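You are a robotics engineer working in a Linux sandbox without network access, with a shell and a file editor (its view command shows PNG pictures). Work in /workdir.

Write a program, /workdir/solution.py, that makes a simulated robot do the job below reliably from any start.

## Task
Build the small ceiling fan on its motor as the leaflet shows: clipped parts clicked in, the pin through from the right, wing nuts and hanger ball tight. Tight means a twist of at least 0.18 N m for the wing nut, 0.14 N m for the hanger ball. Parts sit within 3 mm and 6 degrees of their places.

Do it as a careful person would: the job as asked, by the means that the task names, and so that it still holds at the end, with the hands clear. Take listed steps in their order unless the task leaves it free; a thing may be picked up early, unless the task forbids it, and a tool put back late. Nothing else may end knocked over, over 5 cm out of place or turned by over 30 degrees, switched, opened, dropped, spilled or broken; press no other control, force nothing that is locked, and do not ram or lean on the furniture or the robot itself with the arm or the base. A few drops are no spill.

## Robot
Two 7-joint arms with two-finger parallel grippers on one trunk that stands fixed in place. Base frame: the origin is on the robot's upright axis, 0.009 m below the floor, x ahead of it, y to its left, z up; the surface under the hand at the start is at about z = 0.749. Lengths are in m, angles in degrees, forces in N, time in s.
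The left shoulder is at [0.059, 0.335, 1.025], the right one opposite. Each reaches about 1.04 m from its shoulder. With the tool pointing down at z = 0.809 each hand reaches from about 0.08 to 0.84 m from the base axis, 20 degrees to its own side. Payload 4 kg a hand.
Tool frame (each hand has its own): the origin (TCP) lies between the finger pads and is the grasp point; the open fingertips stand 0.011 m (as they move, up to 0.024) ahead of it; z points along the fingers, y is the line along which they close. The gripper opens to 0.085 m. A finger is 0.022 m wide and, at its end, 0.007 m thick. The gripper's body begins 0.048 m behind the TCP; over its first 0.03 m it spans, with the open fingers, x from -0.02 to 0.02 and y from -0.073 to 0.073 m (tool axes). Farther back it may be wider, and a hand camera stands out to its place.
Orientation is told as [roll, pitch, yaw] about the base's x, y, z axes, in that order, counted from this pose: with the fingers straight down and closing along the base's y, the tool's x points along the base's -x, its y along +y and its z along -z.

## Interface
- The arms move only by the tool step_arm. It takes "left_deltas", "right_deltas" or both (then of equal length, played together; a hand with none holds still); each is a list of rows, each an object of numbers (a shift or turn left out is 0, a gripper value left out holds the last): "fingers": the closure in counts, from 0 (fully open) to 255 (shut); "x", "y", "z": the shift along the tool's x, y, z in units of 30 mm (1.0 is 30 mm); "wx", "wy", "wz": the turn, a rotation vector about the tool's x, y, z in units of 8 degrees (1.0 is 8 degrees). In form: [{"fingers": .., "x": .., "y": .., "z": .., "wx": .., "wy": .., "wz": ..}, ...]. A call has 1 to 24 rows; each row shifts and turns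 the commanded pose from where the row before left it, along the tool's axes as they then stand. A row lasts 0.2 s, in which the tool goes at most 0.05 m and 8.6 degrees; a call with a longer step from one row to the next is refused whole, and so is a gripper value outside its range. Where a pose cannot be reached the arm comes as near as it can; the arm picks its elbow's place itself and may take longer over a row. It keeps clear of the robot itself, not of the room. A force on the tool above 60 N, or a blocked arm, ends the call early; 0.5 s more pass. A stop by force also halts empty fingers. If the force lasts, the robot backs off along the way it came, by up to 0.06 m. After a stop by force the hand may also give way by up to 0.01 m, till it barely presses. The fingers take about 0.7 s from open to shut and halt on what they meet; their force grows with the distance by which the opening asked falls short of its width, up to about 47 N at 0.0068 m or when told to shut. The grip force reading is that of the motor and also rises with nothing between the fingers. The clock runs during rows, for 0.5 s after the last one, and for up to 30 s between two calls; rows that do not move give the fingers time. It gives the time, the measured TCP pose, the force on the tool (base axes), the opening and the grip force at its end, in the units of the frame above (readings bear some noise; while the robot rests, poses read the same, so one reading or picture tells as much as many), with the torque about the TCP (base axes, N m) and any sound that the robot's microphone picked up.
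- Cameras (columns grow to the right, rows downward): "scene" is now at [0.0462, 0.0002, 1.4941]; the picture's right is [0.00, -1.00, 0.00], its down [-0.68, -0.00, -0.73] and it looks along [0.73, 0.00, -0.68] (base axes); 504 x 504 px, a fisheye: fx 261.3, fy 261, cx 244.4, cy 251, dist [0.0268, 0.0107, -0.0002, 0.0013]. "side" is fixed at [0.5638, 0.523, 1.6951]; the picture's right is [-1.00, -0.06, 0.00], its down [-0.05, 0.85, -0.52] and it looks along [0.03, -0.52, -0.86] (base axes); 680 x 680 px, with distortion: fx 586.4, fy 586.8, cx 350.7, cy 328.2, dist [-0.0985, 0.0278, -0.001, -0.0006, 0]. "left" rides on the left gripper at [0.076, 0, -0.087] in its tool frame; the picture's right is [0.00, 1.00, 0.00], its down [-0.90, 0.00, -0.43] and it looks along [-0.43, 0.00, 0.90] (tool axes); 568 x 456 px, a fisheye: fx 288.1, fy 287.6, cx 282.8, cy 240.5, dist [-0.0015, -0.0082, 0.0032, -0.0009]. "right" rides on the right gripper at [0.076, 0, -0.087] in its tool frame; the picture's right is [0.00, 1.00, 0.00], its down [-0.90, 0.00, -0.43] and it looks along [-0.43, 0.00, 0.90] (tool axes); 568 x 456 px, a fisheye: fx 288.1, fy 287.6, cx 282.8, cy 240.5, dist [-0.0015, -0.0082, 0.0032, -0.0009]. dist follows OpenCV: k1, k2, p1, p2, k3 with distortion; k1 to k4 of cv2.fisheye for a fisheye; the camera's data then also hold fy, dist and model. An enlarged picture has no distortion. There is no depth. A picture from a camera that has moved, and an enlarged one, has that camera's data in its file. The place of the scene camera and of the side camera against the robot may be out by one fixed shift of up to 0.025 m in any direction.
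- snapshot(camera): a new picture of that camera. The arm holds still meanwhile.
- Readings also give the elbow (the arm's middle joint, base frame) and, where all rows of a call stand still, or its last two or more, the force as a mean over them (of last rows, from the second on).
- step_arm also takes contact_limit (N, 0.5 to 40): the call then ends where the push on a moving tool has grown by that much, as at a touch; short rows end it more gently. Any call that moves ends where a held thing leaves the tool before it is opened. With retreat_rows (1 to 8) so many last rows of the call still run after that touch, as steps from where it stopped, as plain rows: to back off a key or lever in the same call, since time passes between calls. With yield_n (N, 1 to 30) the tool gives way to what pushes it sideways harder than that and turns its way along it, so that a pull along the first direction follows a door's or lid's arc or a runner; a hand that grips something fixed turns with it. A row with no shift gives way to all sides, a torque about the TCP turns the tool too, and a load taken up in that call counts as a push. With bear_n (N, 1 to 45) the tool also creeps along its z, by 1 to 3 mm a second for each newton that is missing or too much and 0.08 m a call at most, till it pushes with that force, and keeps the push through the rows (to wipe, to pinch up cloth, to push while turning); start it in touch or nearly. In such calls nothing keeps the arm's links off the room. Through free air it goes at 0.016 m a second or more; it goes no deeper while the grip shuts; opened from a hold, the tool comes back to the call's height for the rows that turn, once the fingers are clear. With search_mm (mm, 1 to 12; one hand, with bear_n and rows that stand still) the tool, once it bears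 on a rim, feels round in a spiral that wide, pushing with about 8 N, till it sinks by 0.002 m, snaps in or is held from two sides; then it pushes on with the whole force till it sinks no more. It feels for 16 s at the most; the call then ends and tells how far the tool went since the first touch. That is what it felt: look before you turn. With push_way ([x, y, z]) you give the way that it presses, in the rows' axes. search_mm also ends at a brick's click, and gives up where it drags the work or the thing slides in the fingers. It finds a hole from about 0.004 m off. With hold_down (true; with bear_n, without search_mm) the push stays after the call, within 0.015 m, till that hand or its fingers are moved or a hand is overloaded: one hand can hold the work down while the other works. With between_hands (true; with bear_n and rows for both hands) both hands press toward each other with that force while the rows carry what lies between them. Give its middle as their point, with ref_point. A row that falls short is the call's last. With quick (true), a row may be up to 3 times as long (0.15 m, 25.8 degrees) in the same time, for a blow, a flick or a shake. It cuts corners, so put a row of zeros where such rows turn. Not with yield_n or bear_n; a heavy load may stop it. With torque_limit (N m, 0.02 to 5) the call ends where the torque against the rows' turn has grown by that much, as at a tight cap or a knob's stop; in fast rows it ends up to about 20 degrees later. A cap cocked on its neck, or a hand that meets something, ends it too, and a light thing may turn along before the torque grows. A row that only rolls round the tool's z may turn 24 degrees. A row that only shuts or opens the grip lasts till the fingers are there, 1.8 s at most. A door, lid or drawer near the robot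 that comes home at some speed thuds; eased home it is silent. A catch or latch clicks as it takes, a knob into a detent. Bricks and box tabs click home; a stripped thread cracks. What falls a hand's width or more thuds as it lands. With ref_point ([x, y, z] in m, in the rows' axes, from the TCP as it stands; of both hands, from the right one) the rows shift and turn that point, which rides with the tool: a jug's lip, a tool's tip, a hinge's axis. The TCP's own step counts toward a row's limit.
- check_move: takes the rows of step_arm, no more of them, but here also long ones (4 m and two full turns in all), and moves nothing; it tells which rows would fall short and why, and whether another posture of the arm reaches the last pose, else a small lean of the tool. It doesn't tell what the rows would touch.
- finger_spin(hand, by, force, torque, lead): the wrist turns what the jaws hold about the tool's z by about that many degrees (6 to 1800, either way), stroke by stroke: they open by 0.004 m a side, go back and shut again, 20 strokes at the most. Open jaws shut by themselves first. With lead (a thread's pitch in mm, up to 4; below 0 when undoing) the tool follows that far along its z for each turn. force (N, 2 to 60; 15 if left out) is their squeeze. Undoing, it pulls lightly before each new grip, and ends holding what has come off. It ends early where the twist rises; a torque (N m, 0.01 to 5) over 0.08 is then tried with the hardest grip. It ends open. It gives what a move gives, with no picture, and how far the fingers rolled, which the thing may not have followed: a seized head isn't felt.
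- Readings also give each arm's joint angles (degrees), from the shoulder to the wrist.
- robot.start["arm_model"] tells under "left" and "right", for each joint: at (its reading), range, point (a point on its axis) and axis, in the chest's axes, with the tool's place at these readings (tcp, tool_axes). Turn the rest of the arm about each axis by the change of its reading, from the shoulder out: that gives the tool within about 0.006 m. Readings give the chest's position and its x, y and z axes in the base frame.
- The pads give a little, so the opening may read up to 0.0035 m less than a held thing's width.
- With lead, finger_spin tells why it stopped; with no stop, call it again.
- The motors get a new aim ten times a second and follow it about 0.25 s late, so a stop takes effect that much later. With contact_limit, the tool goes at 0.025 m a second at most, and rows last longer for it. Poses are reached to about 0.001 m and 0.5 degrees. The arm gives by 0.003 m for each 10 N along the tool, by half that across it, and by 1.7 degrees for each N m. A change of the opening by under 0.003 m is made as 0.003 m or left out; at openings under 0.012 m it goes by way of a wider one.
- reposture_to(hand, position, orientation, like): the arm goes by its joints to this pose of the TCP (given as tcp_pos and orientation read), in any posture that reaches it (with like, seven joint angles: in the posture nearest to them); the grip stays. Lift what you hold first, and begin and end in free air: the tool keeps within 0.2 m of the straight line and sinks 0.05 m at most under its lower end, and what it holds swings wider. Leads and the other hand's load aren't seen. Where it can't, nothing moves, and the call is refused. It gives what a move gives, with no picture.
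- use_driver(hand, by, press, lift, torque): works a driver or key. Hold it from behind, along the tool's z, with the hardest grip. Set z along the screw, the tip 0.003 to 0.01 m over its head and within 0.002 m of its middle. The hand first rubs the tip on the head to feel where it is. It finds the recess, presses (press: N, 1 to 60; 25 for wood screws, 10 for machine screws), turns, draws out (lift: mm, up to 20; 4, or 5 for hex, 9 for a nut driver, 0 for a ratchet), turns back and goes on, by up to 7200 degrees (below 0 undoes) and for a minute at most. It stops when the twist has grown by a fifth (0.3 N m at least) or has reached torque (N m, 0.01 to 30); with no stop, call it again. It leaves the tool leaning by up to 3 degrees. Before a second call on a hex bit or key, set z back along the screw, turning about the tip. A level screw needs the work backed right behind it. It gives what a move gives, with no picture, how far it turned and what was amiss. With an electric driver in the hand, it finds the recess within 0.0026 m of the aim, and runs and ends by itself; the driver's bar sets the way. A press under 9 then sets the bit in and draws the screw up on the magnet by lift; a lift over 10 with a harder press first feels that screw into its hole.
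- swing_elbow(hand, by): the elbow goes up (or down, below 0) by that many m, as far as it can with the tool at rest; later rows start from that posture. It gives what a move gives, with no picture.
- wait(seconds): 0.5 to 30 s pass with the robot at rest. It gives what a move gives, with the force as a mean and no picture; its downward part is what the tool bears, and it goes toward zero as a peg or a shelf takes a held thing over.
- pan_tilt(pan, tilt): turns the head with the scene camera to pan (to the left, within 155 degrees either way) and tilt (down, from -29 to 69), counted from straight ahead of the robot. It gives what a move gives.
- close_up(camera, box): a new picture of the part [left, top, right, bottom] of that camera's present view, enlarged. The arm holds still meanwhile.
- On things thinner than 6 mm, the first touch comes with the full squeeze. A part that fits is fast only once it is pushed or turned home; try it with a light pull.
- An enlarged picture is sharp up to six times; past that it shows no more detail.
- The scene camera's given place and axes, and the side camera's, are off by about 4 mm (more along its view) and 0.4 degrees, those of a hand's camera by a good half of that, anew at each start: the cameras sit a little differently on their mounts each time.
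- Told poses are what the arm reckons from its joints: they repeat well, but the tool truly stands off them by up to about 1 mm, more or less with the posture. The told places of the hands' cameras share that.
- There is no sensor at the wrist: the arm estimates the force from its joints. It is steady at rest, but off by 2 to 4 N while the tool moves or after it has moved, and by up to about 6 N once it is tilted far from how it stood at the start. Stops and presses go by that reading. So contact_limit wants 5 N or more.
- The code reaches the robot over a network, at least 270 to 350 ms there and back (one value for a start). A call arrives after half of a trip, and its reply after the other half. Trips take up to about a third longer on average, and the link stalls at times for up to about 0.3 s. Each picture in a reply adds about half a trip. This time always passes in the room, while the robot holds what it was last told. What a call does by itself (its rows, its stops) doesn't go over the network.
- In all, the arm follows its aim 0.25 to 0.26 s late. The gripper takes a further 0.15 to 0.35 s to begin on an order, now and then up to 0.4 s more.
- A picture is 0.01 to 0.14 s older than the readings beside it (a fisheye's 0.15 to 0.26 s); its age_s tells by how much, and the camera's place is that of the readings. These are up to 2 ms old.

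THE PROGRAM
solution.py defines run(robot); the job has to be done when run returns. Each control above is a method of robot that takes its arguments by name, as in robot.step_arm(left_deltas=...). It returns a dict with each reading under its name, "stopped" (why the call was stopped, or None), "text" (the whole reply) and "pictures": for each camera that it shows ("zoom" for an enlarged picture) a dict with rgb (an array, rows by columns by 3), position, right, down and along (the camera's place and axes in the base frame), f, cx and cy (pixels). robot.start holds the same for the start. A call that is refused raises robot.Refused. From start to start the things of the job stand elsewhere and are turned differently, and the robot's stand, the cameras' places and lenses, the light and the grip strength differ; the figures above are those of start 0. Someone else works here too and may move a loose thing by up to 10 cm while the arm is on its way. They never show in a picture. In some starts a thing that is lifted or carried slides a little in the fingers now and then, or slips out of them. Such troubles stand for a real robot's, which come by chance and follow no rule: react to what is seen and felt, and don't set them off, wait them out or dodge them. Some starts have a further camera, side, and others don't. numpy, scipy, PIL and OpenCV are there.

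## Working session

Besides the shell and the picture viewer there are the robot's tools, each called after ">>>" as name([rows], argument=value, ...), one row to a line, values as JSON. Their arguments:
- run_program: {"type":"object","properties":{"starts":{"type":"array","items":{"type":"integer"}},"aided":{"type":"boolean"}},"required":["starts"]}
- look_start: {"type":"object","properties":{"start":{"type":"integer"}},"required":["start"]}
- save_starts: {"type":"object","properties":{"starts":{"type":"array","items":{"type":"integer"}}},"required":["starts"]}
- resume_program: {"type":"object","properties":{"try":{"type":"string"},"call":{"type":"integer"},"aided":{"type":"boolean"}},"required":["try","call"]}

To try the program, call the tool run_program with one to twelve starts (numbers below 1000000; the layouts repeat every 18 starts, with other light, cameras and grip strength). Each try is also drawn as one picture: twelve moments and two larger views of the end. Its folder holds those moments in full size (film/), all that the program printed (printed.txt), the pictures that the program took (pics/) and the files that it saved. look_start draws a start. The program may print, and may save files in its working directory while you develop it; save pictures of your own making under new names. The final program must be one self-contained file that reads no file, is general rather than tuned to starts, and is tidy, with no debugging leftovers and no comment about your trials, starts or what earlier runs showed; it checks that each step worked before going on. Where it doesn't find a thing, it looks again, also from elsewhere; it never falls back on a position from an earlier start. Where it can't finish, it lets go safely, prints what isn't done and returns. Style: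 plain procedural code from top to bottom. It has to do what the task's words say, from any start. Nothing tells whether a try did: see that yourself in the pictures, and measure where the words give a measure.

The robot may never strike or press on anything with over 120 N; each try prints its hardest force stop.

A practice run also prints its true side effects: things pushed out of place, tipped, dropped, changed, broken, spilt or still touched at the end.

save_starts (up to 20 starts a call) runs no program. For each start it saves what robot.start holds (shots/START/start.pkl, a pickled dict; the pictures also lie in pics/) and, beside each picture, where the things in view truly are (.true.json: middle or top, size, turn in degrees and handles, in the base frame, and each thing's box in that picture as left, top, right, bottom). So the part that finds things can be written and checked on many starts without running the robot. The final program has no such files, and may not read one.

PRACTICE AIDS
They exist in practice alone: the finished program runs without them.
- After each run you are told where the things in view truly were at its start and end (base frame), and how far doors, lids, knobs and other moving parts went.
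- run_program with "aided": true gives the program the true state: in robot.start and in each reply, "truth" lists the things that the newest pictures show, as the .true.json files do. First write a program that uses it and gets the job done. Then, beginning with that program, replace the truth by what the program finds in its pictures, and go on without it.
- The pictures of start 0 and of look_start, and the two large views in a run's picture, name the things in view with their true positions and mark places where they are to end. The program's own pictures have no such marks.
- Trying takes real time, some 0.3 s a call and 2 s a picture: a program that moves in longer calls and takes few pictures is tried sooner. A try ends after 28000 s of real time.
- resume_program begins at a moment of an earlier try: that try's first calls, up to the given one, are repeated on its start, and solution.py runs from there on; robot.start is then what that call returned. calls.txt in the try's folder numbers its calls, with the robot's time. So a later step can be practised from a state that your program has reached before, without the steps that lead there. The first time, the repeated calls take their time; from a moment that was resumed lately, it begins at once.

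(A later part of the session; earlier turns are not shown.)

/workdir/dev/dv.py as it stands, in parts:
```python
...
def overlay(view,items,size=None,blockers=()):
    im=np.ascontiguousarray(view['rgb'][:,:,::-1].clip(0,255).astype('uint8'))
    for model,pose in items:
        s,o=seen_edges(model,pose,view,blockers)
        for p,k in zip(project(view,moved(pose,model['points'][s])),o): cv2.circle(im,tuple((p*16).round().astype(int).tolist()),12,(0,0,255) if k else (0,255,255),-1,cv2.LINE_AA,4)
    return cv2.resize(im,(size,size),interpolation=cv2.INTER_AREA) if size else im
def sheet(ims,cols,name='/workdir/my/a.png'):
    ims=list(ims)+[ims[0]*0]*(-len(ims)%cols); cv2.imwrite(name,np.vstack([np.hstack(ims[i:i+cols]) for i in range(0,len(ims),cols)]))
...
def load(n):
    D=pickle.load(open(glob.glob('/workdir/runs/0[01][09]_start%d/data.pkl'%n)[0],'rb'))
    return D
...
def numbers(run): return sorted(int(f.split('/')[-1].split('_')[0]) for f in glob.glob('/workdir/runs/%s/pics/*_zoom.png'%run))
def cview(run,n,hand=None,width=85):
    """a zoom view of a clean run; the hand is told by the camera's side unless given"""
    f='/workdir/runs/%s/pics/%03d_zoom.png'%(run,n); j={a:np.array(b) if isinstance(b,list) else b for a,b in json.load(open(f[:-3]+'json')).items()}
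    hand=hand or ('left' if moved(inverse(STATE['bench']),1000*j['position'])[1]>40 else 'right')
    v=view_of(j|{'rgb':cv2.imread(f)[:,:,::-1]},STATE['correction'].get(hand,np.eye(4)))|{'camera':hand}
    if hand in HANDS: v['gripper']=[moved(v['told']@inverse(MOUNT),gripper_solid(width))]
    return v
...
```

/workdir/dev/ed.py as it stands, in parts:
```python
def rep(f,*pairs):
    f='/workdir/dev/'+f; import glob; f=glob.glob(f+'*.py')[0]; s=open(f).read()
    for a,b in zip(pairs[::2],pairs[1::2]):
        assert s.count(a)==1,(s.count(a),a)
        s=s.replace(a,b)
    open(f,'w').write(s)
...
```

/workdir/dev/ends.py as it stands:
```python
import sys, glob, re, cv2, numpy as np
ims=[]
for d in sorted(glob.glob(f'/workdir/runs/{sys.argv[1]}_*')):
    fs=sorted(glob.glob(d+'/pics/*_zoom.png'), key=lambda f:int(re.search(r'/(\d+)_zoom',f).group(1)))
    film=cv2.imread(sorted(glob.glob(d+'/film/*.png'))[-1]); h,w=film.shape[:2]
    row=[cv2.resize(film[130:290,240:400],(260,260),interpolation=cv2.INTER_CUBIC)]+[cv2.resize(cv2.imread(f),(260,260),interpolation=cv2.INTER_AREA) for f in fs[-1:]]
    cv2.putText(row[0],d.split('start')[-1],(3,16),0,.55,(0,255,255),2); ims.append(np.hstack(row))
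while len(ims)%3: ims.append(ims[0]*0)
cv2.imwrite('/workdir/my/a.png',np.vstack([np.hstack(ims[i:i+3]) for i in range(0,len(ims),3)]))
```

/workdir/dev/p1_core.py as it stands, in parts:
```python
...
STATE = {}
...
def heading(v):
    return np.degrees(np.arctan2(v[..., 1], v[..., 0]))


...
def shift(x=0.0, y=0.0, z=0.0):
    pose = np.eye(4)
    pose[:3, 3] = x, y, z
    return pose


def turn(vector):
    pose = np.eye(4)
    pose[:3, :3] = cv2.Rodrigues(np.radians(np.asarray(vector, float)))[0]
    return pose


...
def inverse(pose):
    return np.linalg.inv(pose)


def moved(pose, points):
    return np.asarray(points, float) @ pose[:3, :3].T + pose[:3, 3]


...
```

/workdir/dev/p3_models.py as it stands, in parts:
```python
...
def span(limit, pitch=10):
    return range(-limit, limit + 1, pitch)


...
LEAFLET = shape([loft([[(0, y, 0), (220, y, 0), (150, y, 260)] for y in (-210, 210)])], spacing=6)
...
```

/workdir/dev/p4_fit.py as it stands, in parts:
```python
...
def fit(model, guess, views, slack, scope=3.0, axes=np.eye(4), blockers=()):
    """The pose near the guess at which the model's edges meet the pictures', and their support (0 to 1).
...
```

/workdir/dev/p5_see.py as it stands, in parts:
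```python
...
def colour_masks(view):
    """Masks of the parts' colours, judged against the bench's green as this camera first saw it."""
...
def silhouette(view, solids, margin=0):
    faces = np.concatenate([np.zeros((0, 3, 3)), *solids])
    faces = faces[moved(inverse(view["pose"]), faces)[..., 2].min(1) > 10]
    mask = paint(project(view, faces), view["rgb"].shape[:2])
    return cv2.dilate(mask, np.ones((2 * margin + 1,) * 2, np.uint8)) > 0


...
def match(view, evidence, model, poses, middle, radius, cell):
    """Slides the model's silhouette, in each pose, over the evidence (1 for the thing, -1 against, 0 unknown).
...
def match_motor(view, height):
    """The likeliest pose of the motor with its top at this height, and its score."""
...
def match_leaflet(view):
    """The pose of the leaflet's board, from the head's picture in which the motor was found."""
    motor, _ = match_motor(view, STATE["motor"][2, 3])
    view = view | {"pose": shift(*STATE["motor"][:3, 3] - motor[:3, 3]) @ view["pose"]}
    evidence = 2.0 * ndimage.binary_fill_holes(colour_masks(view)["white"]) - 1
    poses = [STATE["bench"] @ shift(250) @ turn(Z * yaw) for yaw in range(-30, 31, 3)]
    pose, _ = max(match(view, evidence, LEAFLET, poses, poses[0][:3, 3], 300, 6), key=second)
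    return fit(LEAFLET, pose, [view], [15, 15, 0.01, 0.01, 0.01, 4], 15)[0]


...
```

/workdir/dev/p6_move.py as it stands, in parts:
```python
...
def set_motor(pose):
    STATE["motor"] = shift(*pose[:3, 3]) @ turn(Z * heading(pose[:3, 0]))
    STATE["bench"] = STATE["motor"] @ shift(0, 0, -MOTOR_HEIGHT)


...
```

View /workdir/my/a.png

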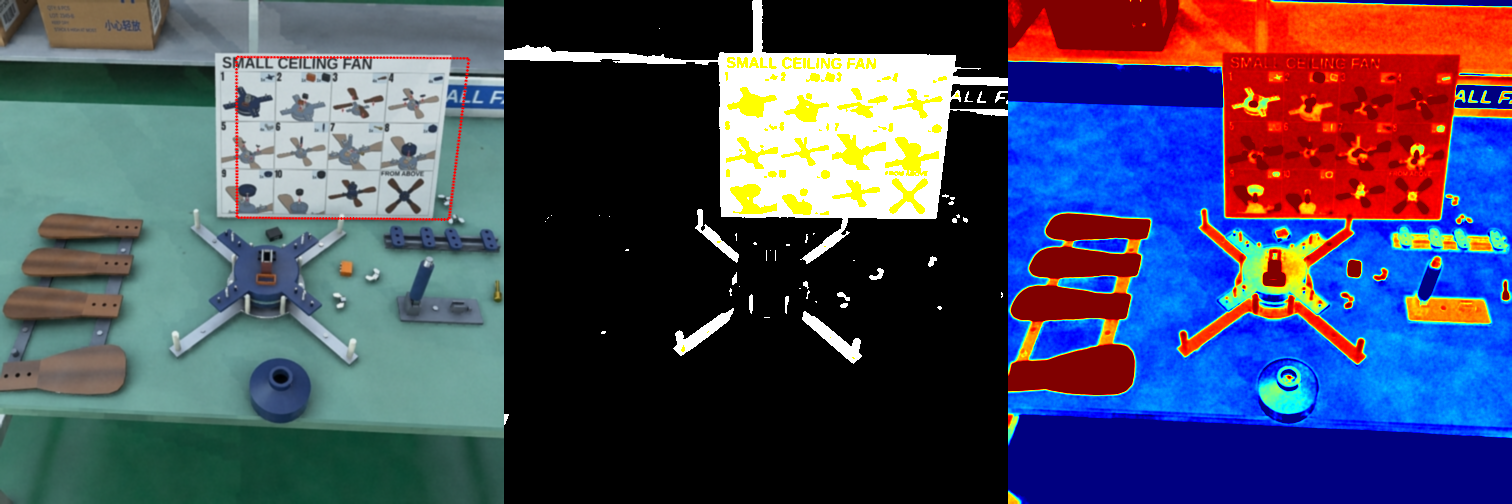

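```bash
cd /workdir; ./P <<'E'
from ed import *
rep('p5','''    poses = [STATE["bench"] @ shift(250) @ turn(Z * yaw) for yaw in range(-30, 31, 3)]
    pose, _ = max(match(view, evidence, LEAFLET, poses, poses[0][:3, 3], 300, 6), key=second)
''','''    pose = STATE["bench"] @ shift(250)
    for radius, yaws in ((300, span(30, 3)), (80, span(20, 2)), (40, span(6, 1))):
        poses = [pose @ turn(Z * yaw) for yaw in yaws]
        pose, _ = max(match(view, evidence, LEAFLET, poses, pose[:3, 3], radius, 6), key=second)
''')
E
cat > dev/t_leaf.py <<'E'
from dv import *
def old(view):
    evidence = 2.0 * ndimage.binary_fill_holes(colour_masks(view)["white"]) - 1
    poses = [STATE["bench"] @ shift(250) @ turn(Z * yaw) for yaw in range(-30, 31, 3)]
    pose, _ = max(match(view, evidence, LEAFLET, poses, poses[0][:3, 3], 300, 6), key=second)
    return fit(LEAFLET, pose, [view], [15, 15, 0.01, 0.01, 0.01, 4], 15)[0]
R=[d.split('/')[-1] for p in ('032','037','040','043','063','067','073') for d in glob.glob('/workdir/runs/%s_*'%p)]
R.sort(key=lambda r:int(r.split('start')[1])%18); R=R[int(sys.argv[1])::2]; out=[]
for r in R:
    STATE.update(greens={},correction={}); N=numbers(r)
    for k in range(4):
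        v=cview(r,N[k],'scene%d'%k); m,s=match_motor(v,795)
        if s>.45: break
    set_motor(m); a,b=old(v),match_leaflet(v); B=inverse(STATE['bench']); f=ndimage.binary_fill_holes(colour_masks(v)['white'])
    def q(p):
        s=silhouette(v,[moved(p,LEAFLET['faces'])]); return f[s].mean()
    out.append((int(r.split('start')[1])%18,r,(B@a)[:2,3],(B@b)[:2,3],heading((B@b)[:3,0]),q(a),q(b),overlay(v,[(LEAFLET,b)])[:300]))
pickle.dump(out,open('/workdir/my/leaf%s.pkl'%sys.argv[1],'wb'))
E
cd dev; export OMP_NUM_THREADS=1; time (timeout 400 python3 t_leaf.py 0 & timeout 400 python3 t_leaf.py 1; wait); cd ..; ./P <<'E'
from dv import *
O=sorted(sum((pickle.load(open('/workdir/my/leaf%d.pkl'%k,'rb')) for k in (0,1)),[]),key=lambda o:o[:2]); print(len(O))
for l in range(18): print(l,' '.join('%.0f>%.0f(%.2f)'%(o[2][1],o[3][1],o[6]) for o in O if o[0]==l), 'x',sorted({round(o[3][0]) for o in O if o[0]==l}))
W=sorted(O,key=lambda o:o[6])[:6]+sorted(O,key=lambda o:-np.linalg.norm(o[2]-o[3]))[:6]; print([o[1] for o in W])
sheet([cv2.resize(o[7],None,fx=.75,fy=.75,interpolation=cv2.INTER_AREA) for o in W],4)
E
```

```text
84
0 -30>-30(1.00) -50>-50(0.99) -44>-44(1.00) -45>-45(1.00) -41>-41(1.00) x [297, 299, 300, 302]
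1 -103>-107(0.95) -124>-107(0.99) -114>-106(1.00) x [175, 180, 181]
2 13>13(0.96) 10>10(0.99) x [253, 257]
3 51>49(0.99) 50>50(0.98) 50>50(1.00) 49>49(1.00) x [288, 290, 292, 293]
4 74>79(0.98) 110>84(0.98) x [299, 304]
5 61>61(0.98) 60>60(0.99) 57>57(0.98) 58>58(0.98) x [248, 252, 254, 256]
6 -53>-52(0.98) -58>-57(1.00) -58>-58(1.00) -53>-53(0.97) -58>-58(1.00) x [284, 285, 292, 294]
7 -53>-49(1.00) -46>-46(1.00) -46>-46(0.99) -43>-43(0.98) -44>-44(1.00) x [221, 223, 224, 226]
8 -49>-49(0.99) -57>-48(1.00) -57>-46(1.00) -52>-52(0.99) -57>-47(0.99) -53>-53(0.99) x [202, 204, 205]
9 -8>-8(1.00) -3>-4(0.99) -8>-11(0.99) -13>-13(1.00) -13>-13(1.00) -11>-11(1.00) x [256, 257, 260, 261, 271]
10 114>114(0.98) 148>114(0.96) 114>114(0.97) x [289, 291]
11 -79>-79(1.00) -77>-77(0.99) -78>-80(0.99) -82>-77(1.00) -76>-79(0.99) -76>-78(0.99) x [258, 259, 261, 264]
12 -76>-76(1.00) -70>-74(1.00) -72>-72(1.00) -70>-70(0.98) x [275, 282, 285, 286]
13 -27>-27(1.00) -28>-28(1.00) -28>-28(0.99) -27>-27(0.99) -26>-26(0.98) -27>-27(0.98) -29>-26(0.98) x [240, 244, 246, 247, 248, 250]
14 -37>-37(1.00) -35>-39(0.99) -40>-40(1.00) -42>-42(1.00) -43>-43(0.96) x [264, 271, 273, 276]
15 -68>-68(1.00) -63>-67(0.99) -70>-70(0.99) x [240, 244, 247]
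16 -70>-70(0.98) -68>-72(0.99) -70>-70(0.99) -73>-73(0.99) -71>-71(0.98) -68>-72(0.99) x [182, 184, 186, 187]
17 64>64(0.97) 60>60(0.98) 63>63(0.96) 57>59(0.99) 64>64(0.98) 57>60(0.99) 62>62(0.99) 60>60(1.00) x [282, 289, 291, 294, 296, 299]
['037_start19', '037_start20', '040_start912347', '073_start129146', '040_start100', '032_start17', '040_start100', '043_start302260', '037_start19', '043_start80695', '032_start7', '040_start116']
real	0m23.930s
user	0m46.871s
sys	0m0.183s
```

View /workdir/my/a.png

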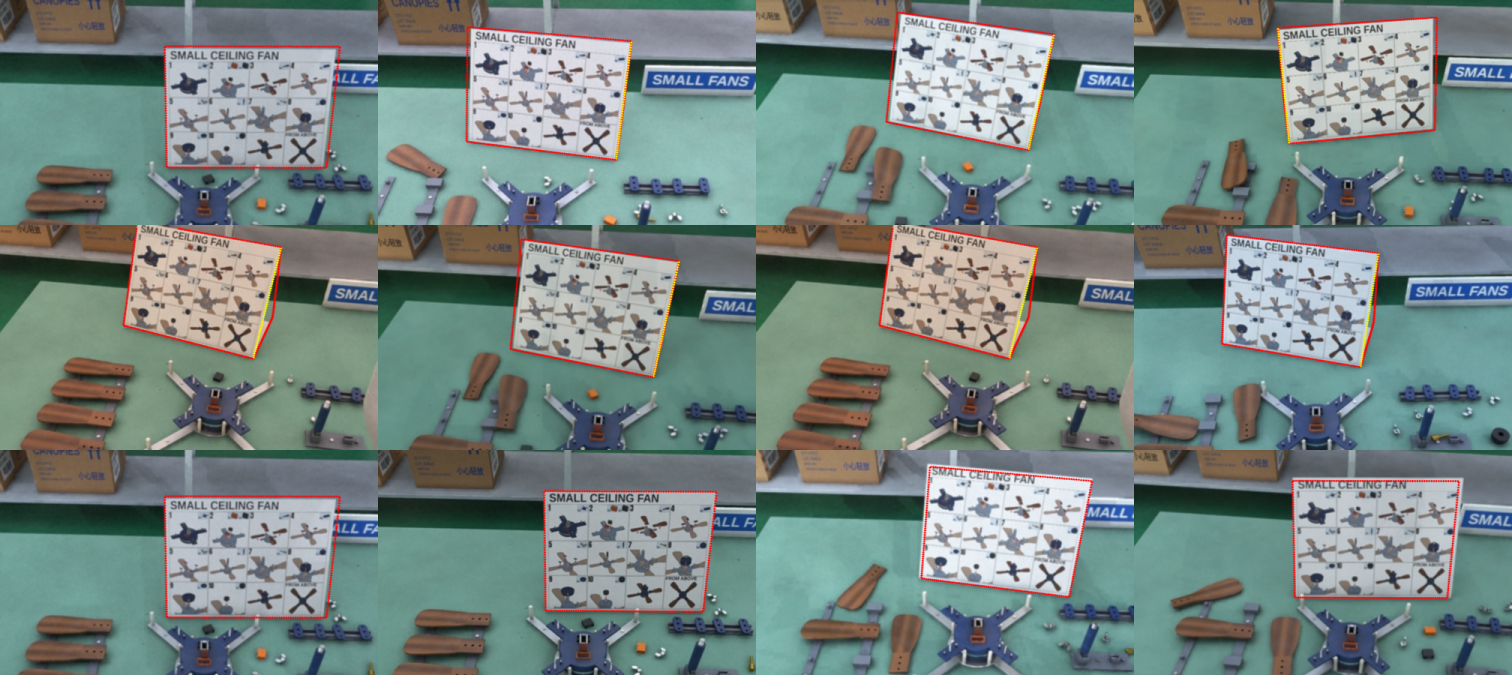

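```bash
cd /workdir && ls && ls bak | tail -5 && cmp solution.py bak/073/solution.py && echo same && wc solution.py && ls runs | tail -5 && cat dev/final.py
```

```text
K
L
P
Q
S
__pycache__
bak
dev
my
pics
runs
shots
solution.py
start0
p5_see.py
p6_move.py
p7_plan.py
p8_act.py
solution_026.py
same
  2110  13400 104434 solution.py
073_start511901
073_start527532
073_start592551
073_start616237
073_start78211
"""dev/p*.py -> solution.py without the development calls"""
import glob, re, ast
src = ''.join(open(f).read() for f in sorted(glob.glob('/workdir/dev/p[0-9]*.py')))
src = ''.join(l for l in src.splitlines(True) if not re.match(r'\s*(if found: )?(note|keep|checkpoint|show)\(', l))
for old, new in [
    ('    reply = follow(hand, line(tool(hand), goal, 10), contact_limit=limit)\n', '    follow(hand, line(tool(hand), goal, 10), contact_limit=limit)\n'),
    ('    reply = follow(hand, path_through(hand, press', '    follow(hand, path_through(hand, press'),
    ('        reply = follow(hand, [shift(*nudge) @ tool(hand)])\n        if reply["stopped"]:', '        if follow(hand, [shift(*nudge) @ tool(hand)])["stopped"]:'),
    ('    reply = step(hand, [{"wz": 0.5}] * 18, torque_limit=TIGHT)\n    return resisted(reply)', '    return resisted(step(hand, [{"wz": 0.5}] * 18, torque_limit=TIGHT))'),
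    ('    views = look_twice(rod)\n    support = refit(rod, views,', '    refit(rod, look_twice(rod),'),
]:
    assert src.count(old) == 1, old
    src = src.replace(old, new)
open('/workdir/solution.py', 'w').write(src)
tree = ast.parse(src)
import builtins
top = {n.name for n in tree.body if isinstance(n, (ast.FunctionDef, ast.ClassDef))} | {t.id for n in tree.body if isinstance(n, ast.Assign) for g in n.targets for t in ast.walk(g) if isinstance(t, ast.Name)}
loads = [n.id for n in ast.walk(tree) if isinstance(n, ast.Name) and isinstance(n.ctx, ast.Load)]
print('unused globals', sorted(top - set(loads) - {'run'}))
for f in tree.body:
    if isinstance(f, ast.FunctionDef):
        st = {n.id for n in ast.walk(f) if isinstance(n, ast.Name) and isinstance(n.ctx, ast.Store)} | {a.arg for a in ast.walk(f) if isinstance(a, ast.arg)} | {n.name for n in ast.walk(f) if isinstance(n, (ast.FunctionDef, ast.ExceptHandler)) and n is not f and n.name}
        ld = {n.id for n in ast.walk(f) if isinstance(n, ast.Name) and isinstance(n.ctx, ast.Load)}
        if st - ld - {'_'}: print('unused', f.name, st - ld - {'_'})
        if (u := ld - st - top - set(dir(builtins)) - {'np', 'cv2', 'ndimage', 'KDTree', 'Rotation', 'warnings'}): print('UNDEFINED', f.name, u)
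        if st & top: print('shadows', f.name, st & top)
print('long', [i + 1 for i, l in enumerate(src.splitlines()) if len(l) > 120], 'lines', src.count('\n'))
```

```bash
cd /workdir && diff -r bak/073src dev | head -120; python3 dev/ends.py 073
```

```text
Only in dev: b0.py
Only in dev: build.sh
Only in dev: chk.py
Only in dev: dv.py
Only in dev: e1.py
Only in dev: e10.py
Only in dev: e11.py
Only in dev: e12.py
Only in dev: e13.py
Only in dev: e2.py
Only in dev: e3.py
Only in dev: e4.py
Only in dev: e7.py
Only in dev: e8.py
Only in dev: e9.py
Only in dev: ed.py
Only in dev: ends.py
Only in dev: final.py
Only in dev: g.py
Only in dev: lib0.py
Only in dev: m1.py
Only in dev: n1.py
Only in dev: n2.py
Only in dev: near.py
diff -r bak/073src/p5_see.py dev/p5_see.py
253,254c253,256
<     poses = [STATE["bench"] @ shift(250) @ turn(Z * yaw) for yaw in range(-30, 31, 3)]
<     pose, _ = max(match(view, evidence, LEAFLET, poses, poses[0][:3, 3], 300, 6), key=second)
---
>     pose = STATE["bench"] @ shift(250)
>     for radius, yaws in ((300, span(30, 3)), (80, span(20, 2)), (40, span(6, 1))):
>         poses = [pose @ turn(Z * yaw) for yaw in yaws]
>         pose, _ = max(match(view, evidence, LEAFLET, poses, pose[:3, 3], radius, 6), key=second)
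Only in dev: sheet.py
Only in dev: t_cover.py
Only in dev: t_drag2.py
Only in dev: t_leaf.py
Only in dev: t_nut.py
Only in dev: t_plan.py
Only in dev: t_survey.py
Only in dev: t_take.py
Only in dev: u.py
Only in dev: x_dev.py
Only in dev: x_util.py
Only in dev: zs.py
```

View /workdir/my/a.png

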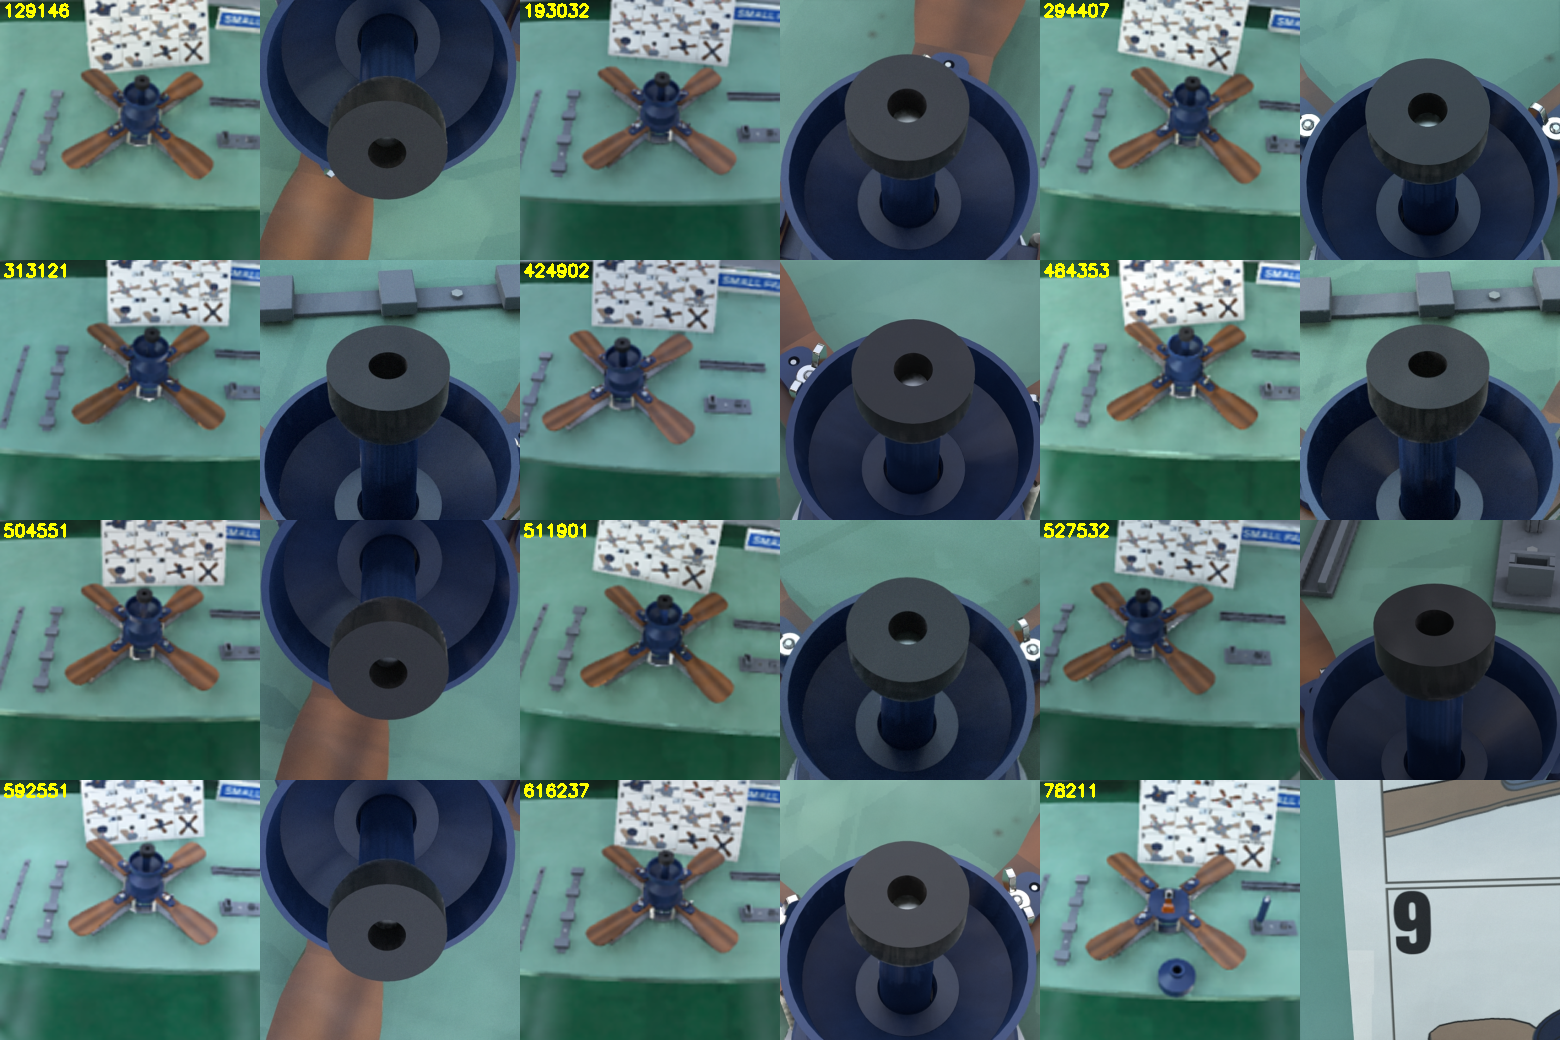

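```bash
cd /workdir && ls runs | sed 's/.*_start//' | sort -n | uniq | tr '\n' ' '; echo; python3 -c "
print([(n,n%18) for n in [650017, 217354, 733582, 148215, 905116, 362891, 571244, 819603, 46738, 688459]])"; ls runs | grep -E '^(073|067)' | sed 's/_start/ /' | awk '{print $1,$2,$2%18}'
```

```text
0 1 2 3 4 5 6 7 8 9 10 11 12 13 14 15 16 17 18 19 20 21 22 23 24 25 26 27 28 29 100 103 104 106 114 116 43342 45683 54576 78211 80695 89021 120129 123457 129146 186431 193032 255004 260708 271338 287189 294407 302260 302681 313121 330683 343831 358244 376181 399176 400032 404814 410096 420804 424902 452439 471315 484353 503493 504551 511901 527532 592551 598639 607435 616237 623658 678914 756359 773109 780640 789125 835231 867754 878108 888073 904693 912347 971764 984639 
[(650017, 1), (217354, 4), (733582, 10), (148215, 3), (905116, 4), (362891, 11), (571244, 14), (819603, 9), (46738, 10), (688459, 13)]
067 120129 15
067 330683 5
067 420804 0
067 43342 16
067 452439 9
067 54576 0
067 607435 7
067 623658 12
067 835231 13
067 878108 14
067 971764 16
067 984639 3
073 129146 14
073 193032 0
073 294407 17
073 313121 11
073 424902 12
073 484353 9
073 504551 11
073 511901 17
073 527532 6
073 592551 9
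073 616237 7
073 78211 1
```

```bash
cd /workdir && python3 dev/final.py && diff bak/073/solution.py solution.py; mkdir -p bak/074 bak/074src && cp solution.py bak/074/ && cp dev/p[0-9]*.py bak/074src/ && python3 -c "
import solution; print('ok')
print([(n,n%18) for n in [650017, 217354, 733582, 148215, 905114, 362888, 571235, 819609, 46744, 688459]])"; grep -nE "open\(|imwrite|pickle|truth|np\.save|np\.load" solution.py; grep -n "def match_leaflet" -A 22 solution.py
```

```text
unused globals []
long [] lines 2112
940,941c940,943
<     poses = [STATE["bench"] @ shift(250) @ turn(Z * yaw) for yaw in range(-30, 31, 3)]
<     pose, _ = max(match(view, evidence, LEAFLET, poses, poses[0][:3, 3], 300, 6), key=second)
---
>     pose = STATE["bench"] @ shift(250)
>     for radius, yaws in ((300, span(30, 3)), (80, span(20, 2)), (40, span(6, 1))):
>         poses = [pose @ turn(Z * yaw) for yaw in yaws]
>         pose, _ = max(match(view, evidence, LEAFLET, poses, pose[:3, 3], radius, 6), key=second)
ok
[(650017, 1), (217354, 4), (733582, 10), (148215, 3), (905114, 2), (362888, 8), (571235, 5), (819609, 15), (46744, 16), (688459, 13)]
935:def match_leaflet(view):
936-    """The pose of the leaflet's board, from the head's picture in which the motor was found."""
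937-    motor, _ = match_motor(view, STATE["motor"][2, 3])
938-    view = view | {"pose": shift(*STATE["motor"][:3, 3] - motor[:3, 3]) @ view["pose"]}
939-    evidence = 2.0 * ndimage.binary_fill_holes(colour_masks(view)["white"]) - 1
940-    pose = STATE["bench"] @ shift(250)
941-    for radius, yaws in ((300, span(30, 3)), (80, span(20, 2)), (40, span(6, 1))):
942-        poses = [pose @ turn(Z * yaw) for yaw in yaws]
943-        pose, _ = max(match(view, evidence, LEAFLET, poses, pose[:3, 3], radius, 6), key=second)
944-    return fit(LEAFLET, pose, [view], [15, 15, 0.01, 0.01, 0.01, 4], 15)[0]
945-
946-
947-def overlap(a, b):
948-    """Whether two things are so near that they must be one and the same."""
949-    width = max(np.sort(np.ptp(PARTS[thing["name"]]["model"]["points"], axis=0))[1] for thing in (a, b))
950-    return np.linalg.norm(middle_of(a["name"], a["pose"])[:2] - middle_of(b["name"], b["pose"])[:2]) < 0.5 * width + 4
951-
952-
953-def new_thing(name, pose, merit):
954-    return {"name": name, "pose": pose, "merit": merit} | dict.fromkeys(("sure", "handled", "fast", "fitted"), False)
955-
956-
957-def take_stock(views, refuted, keen):
```

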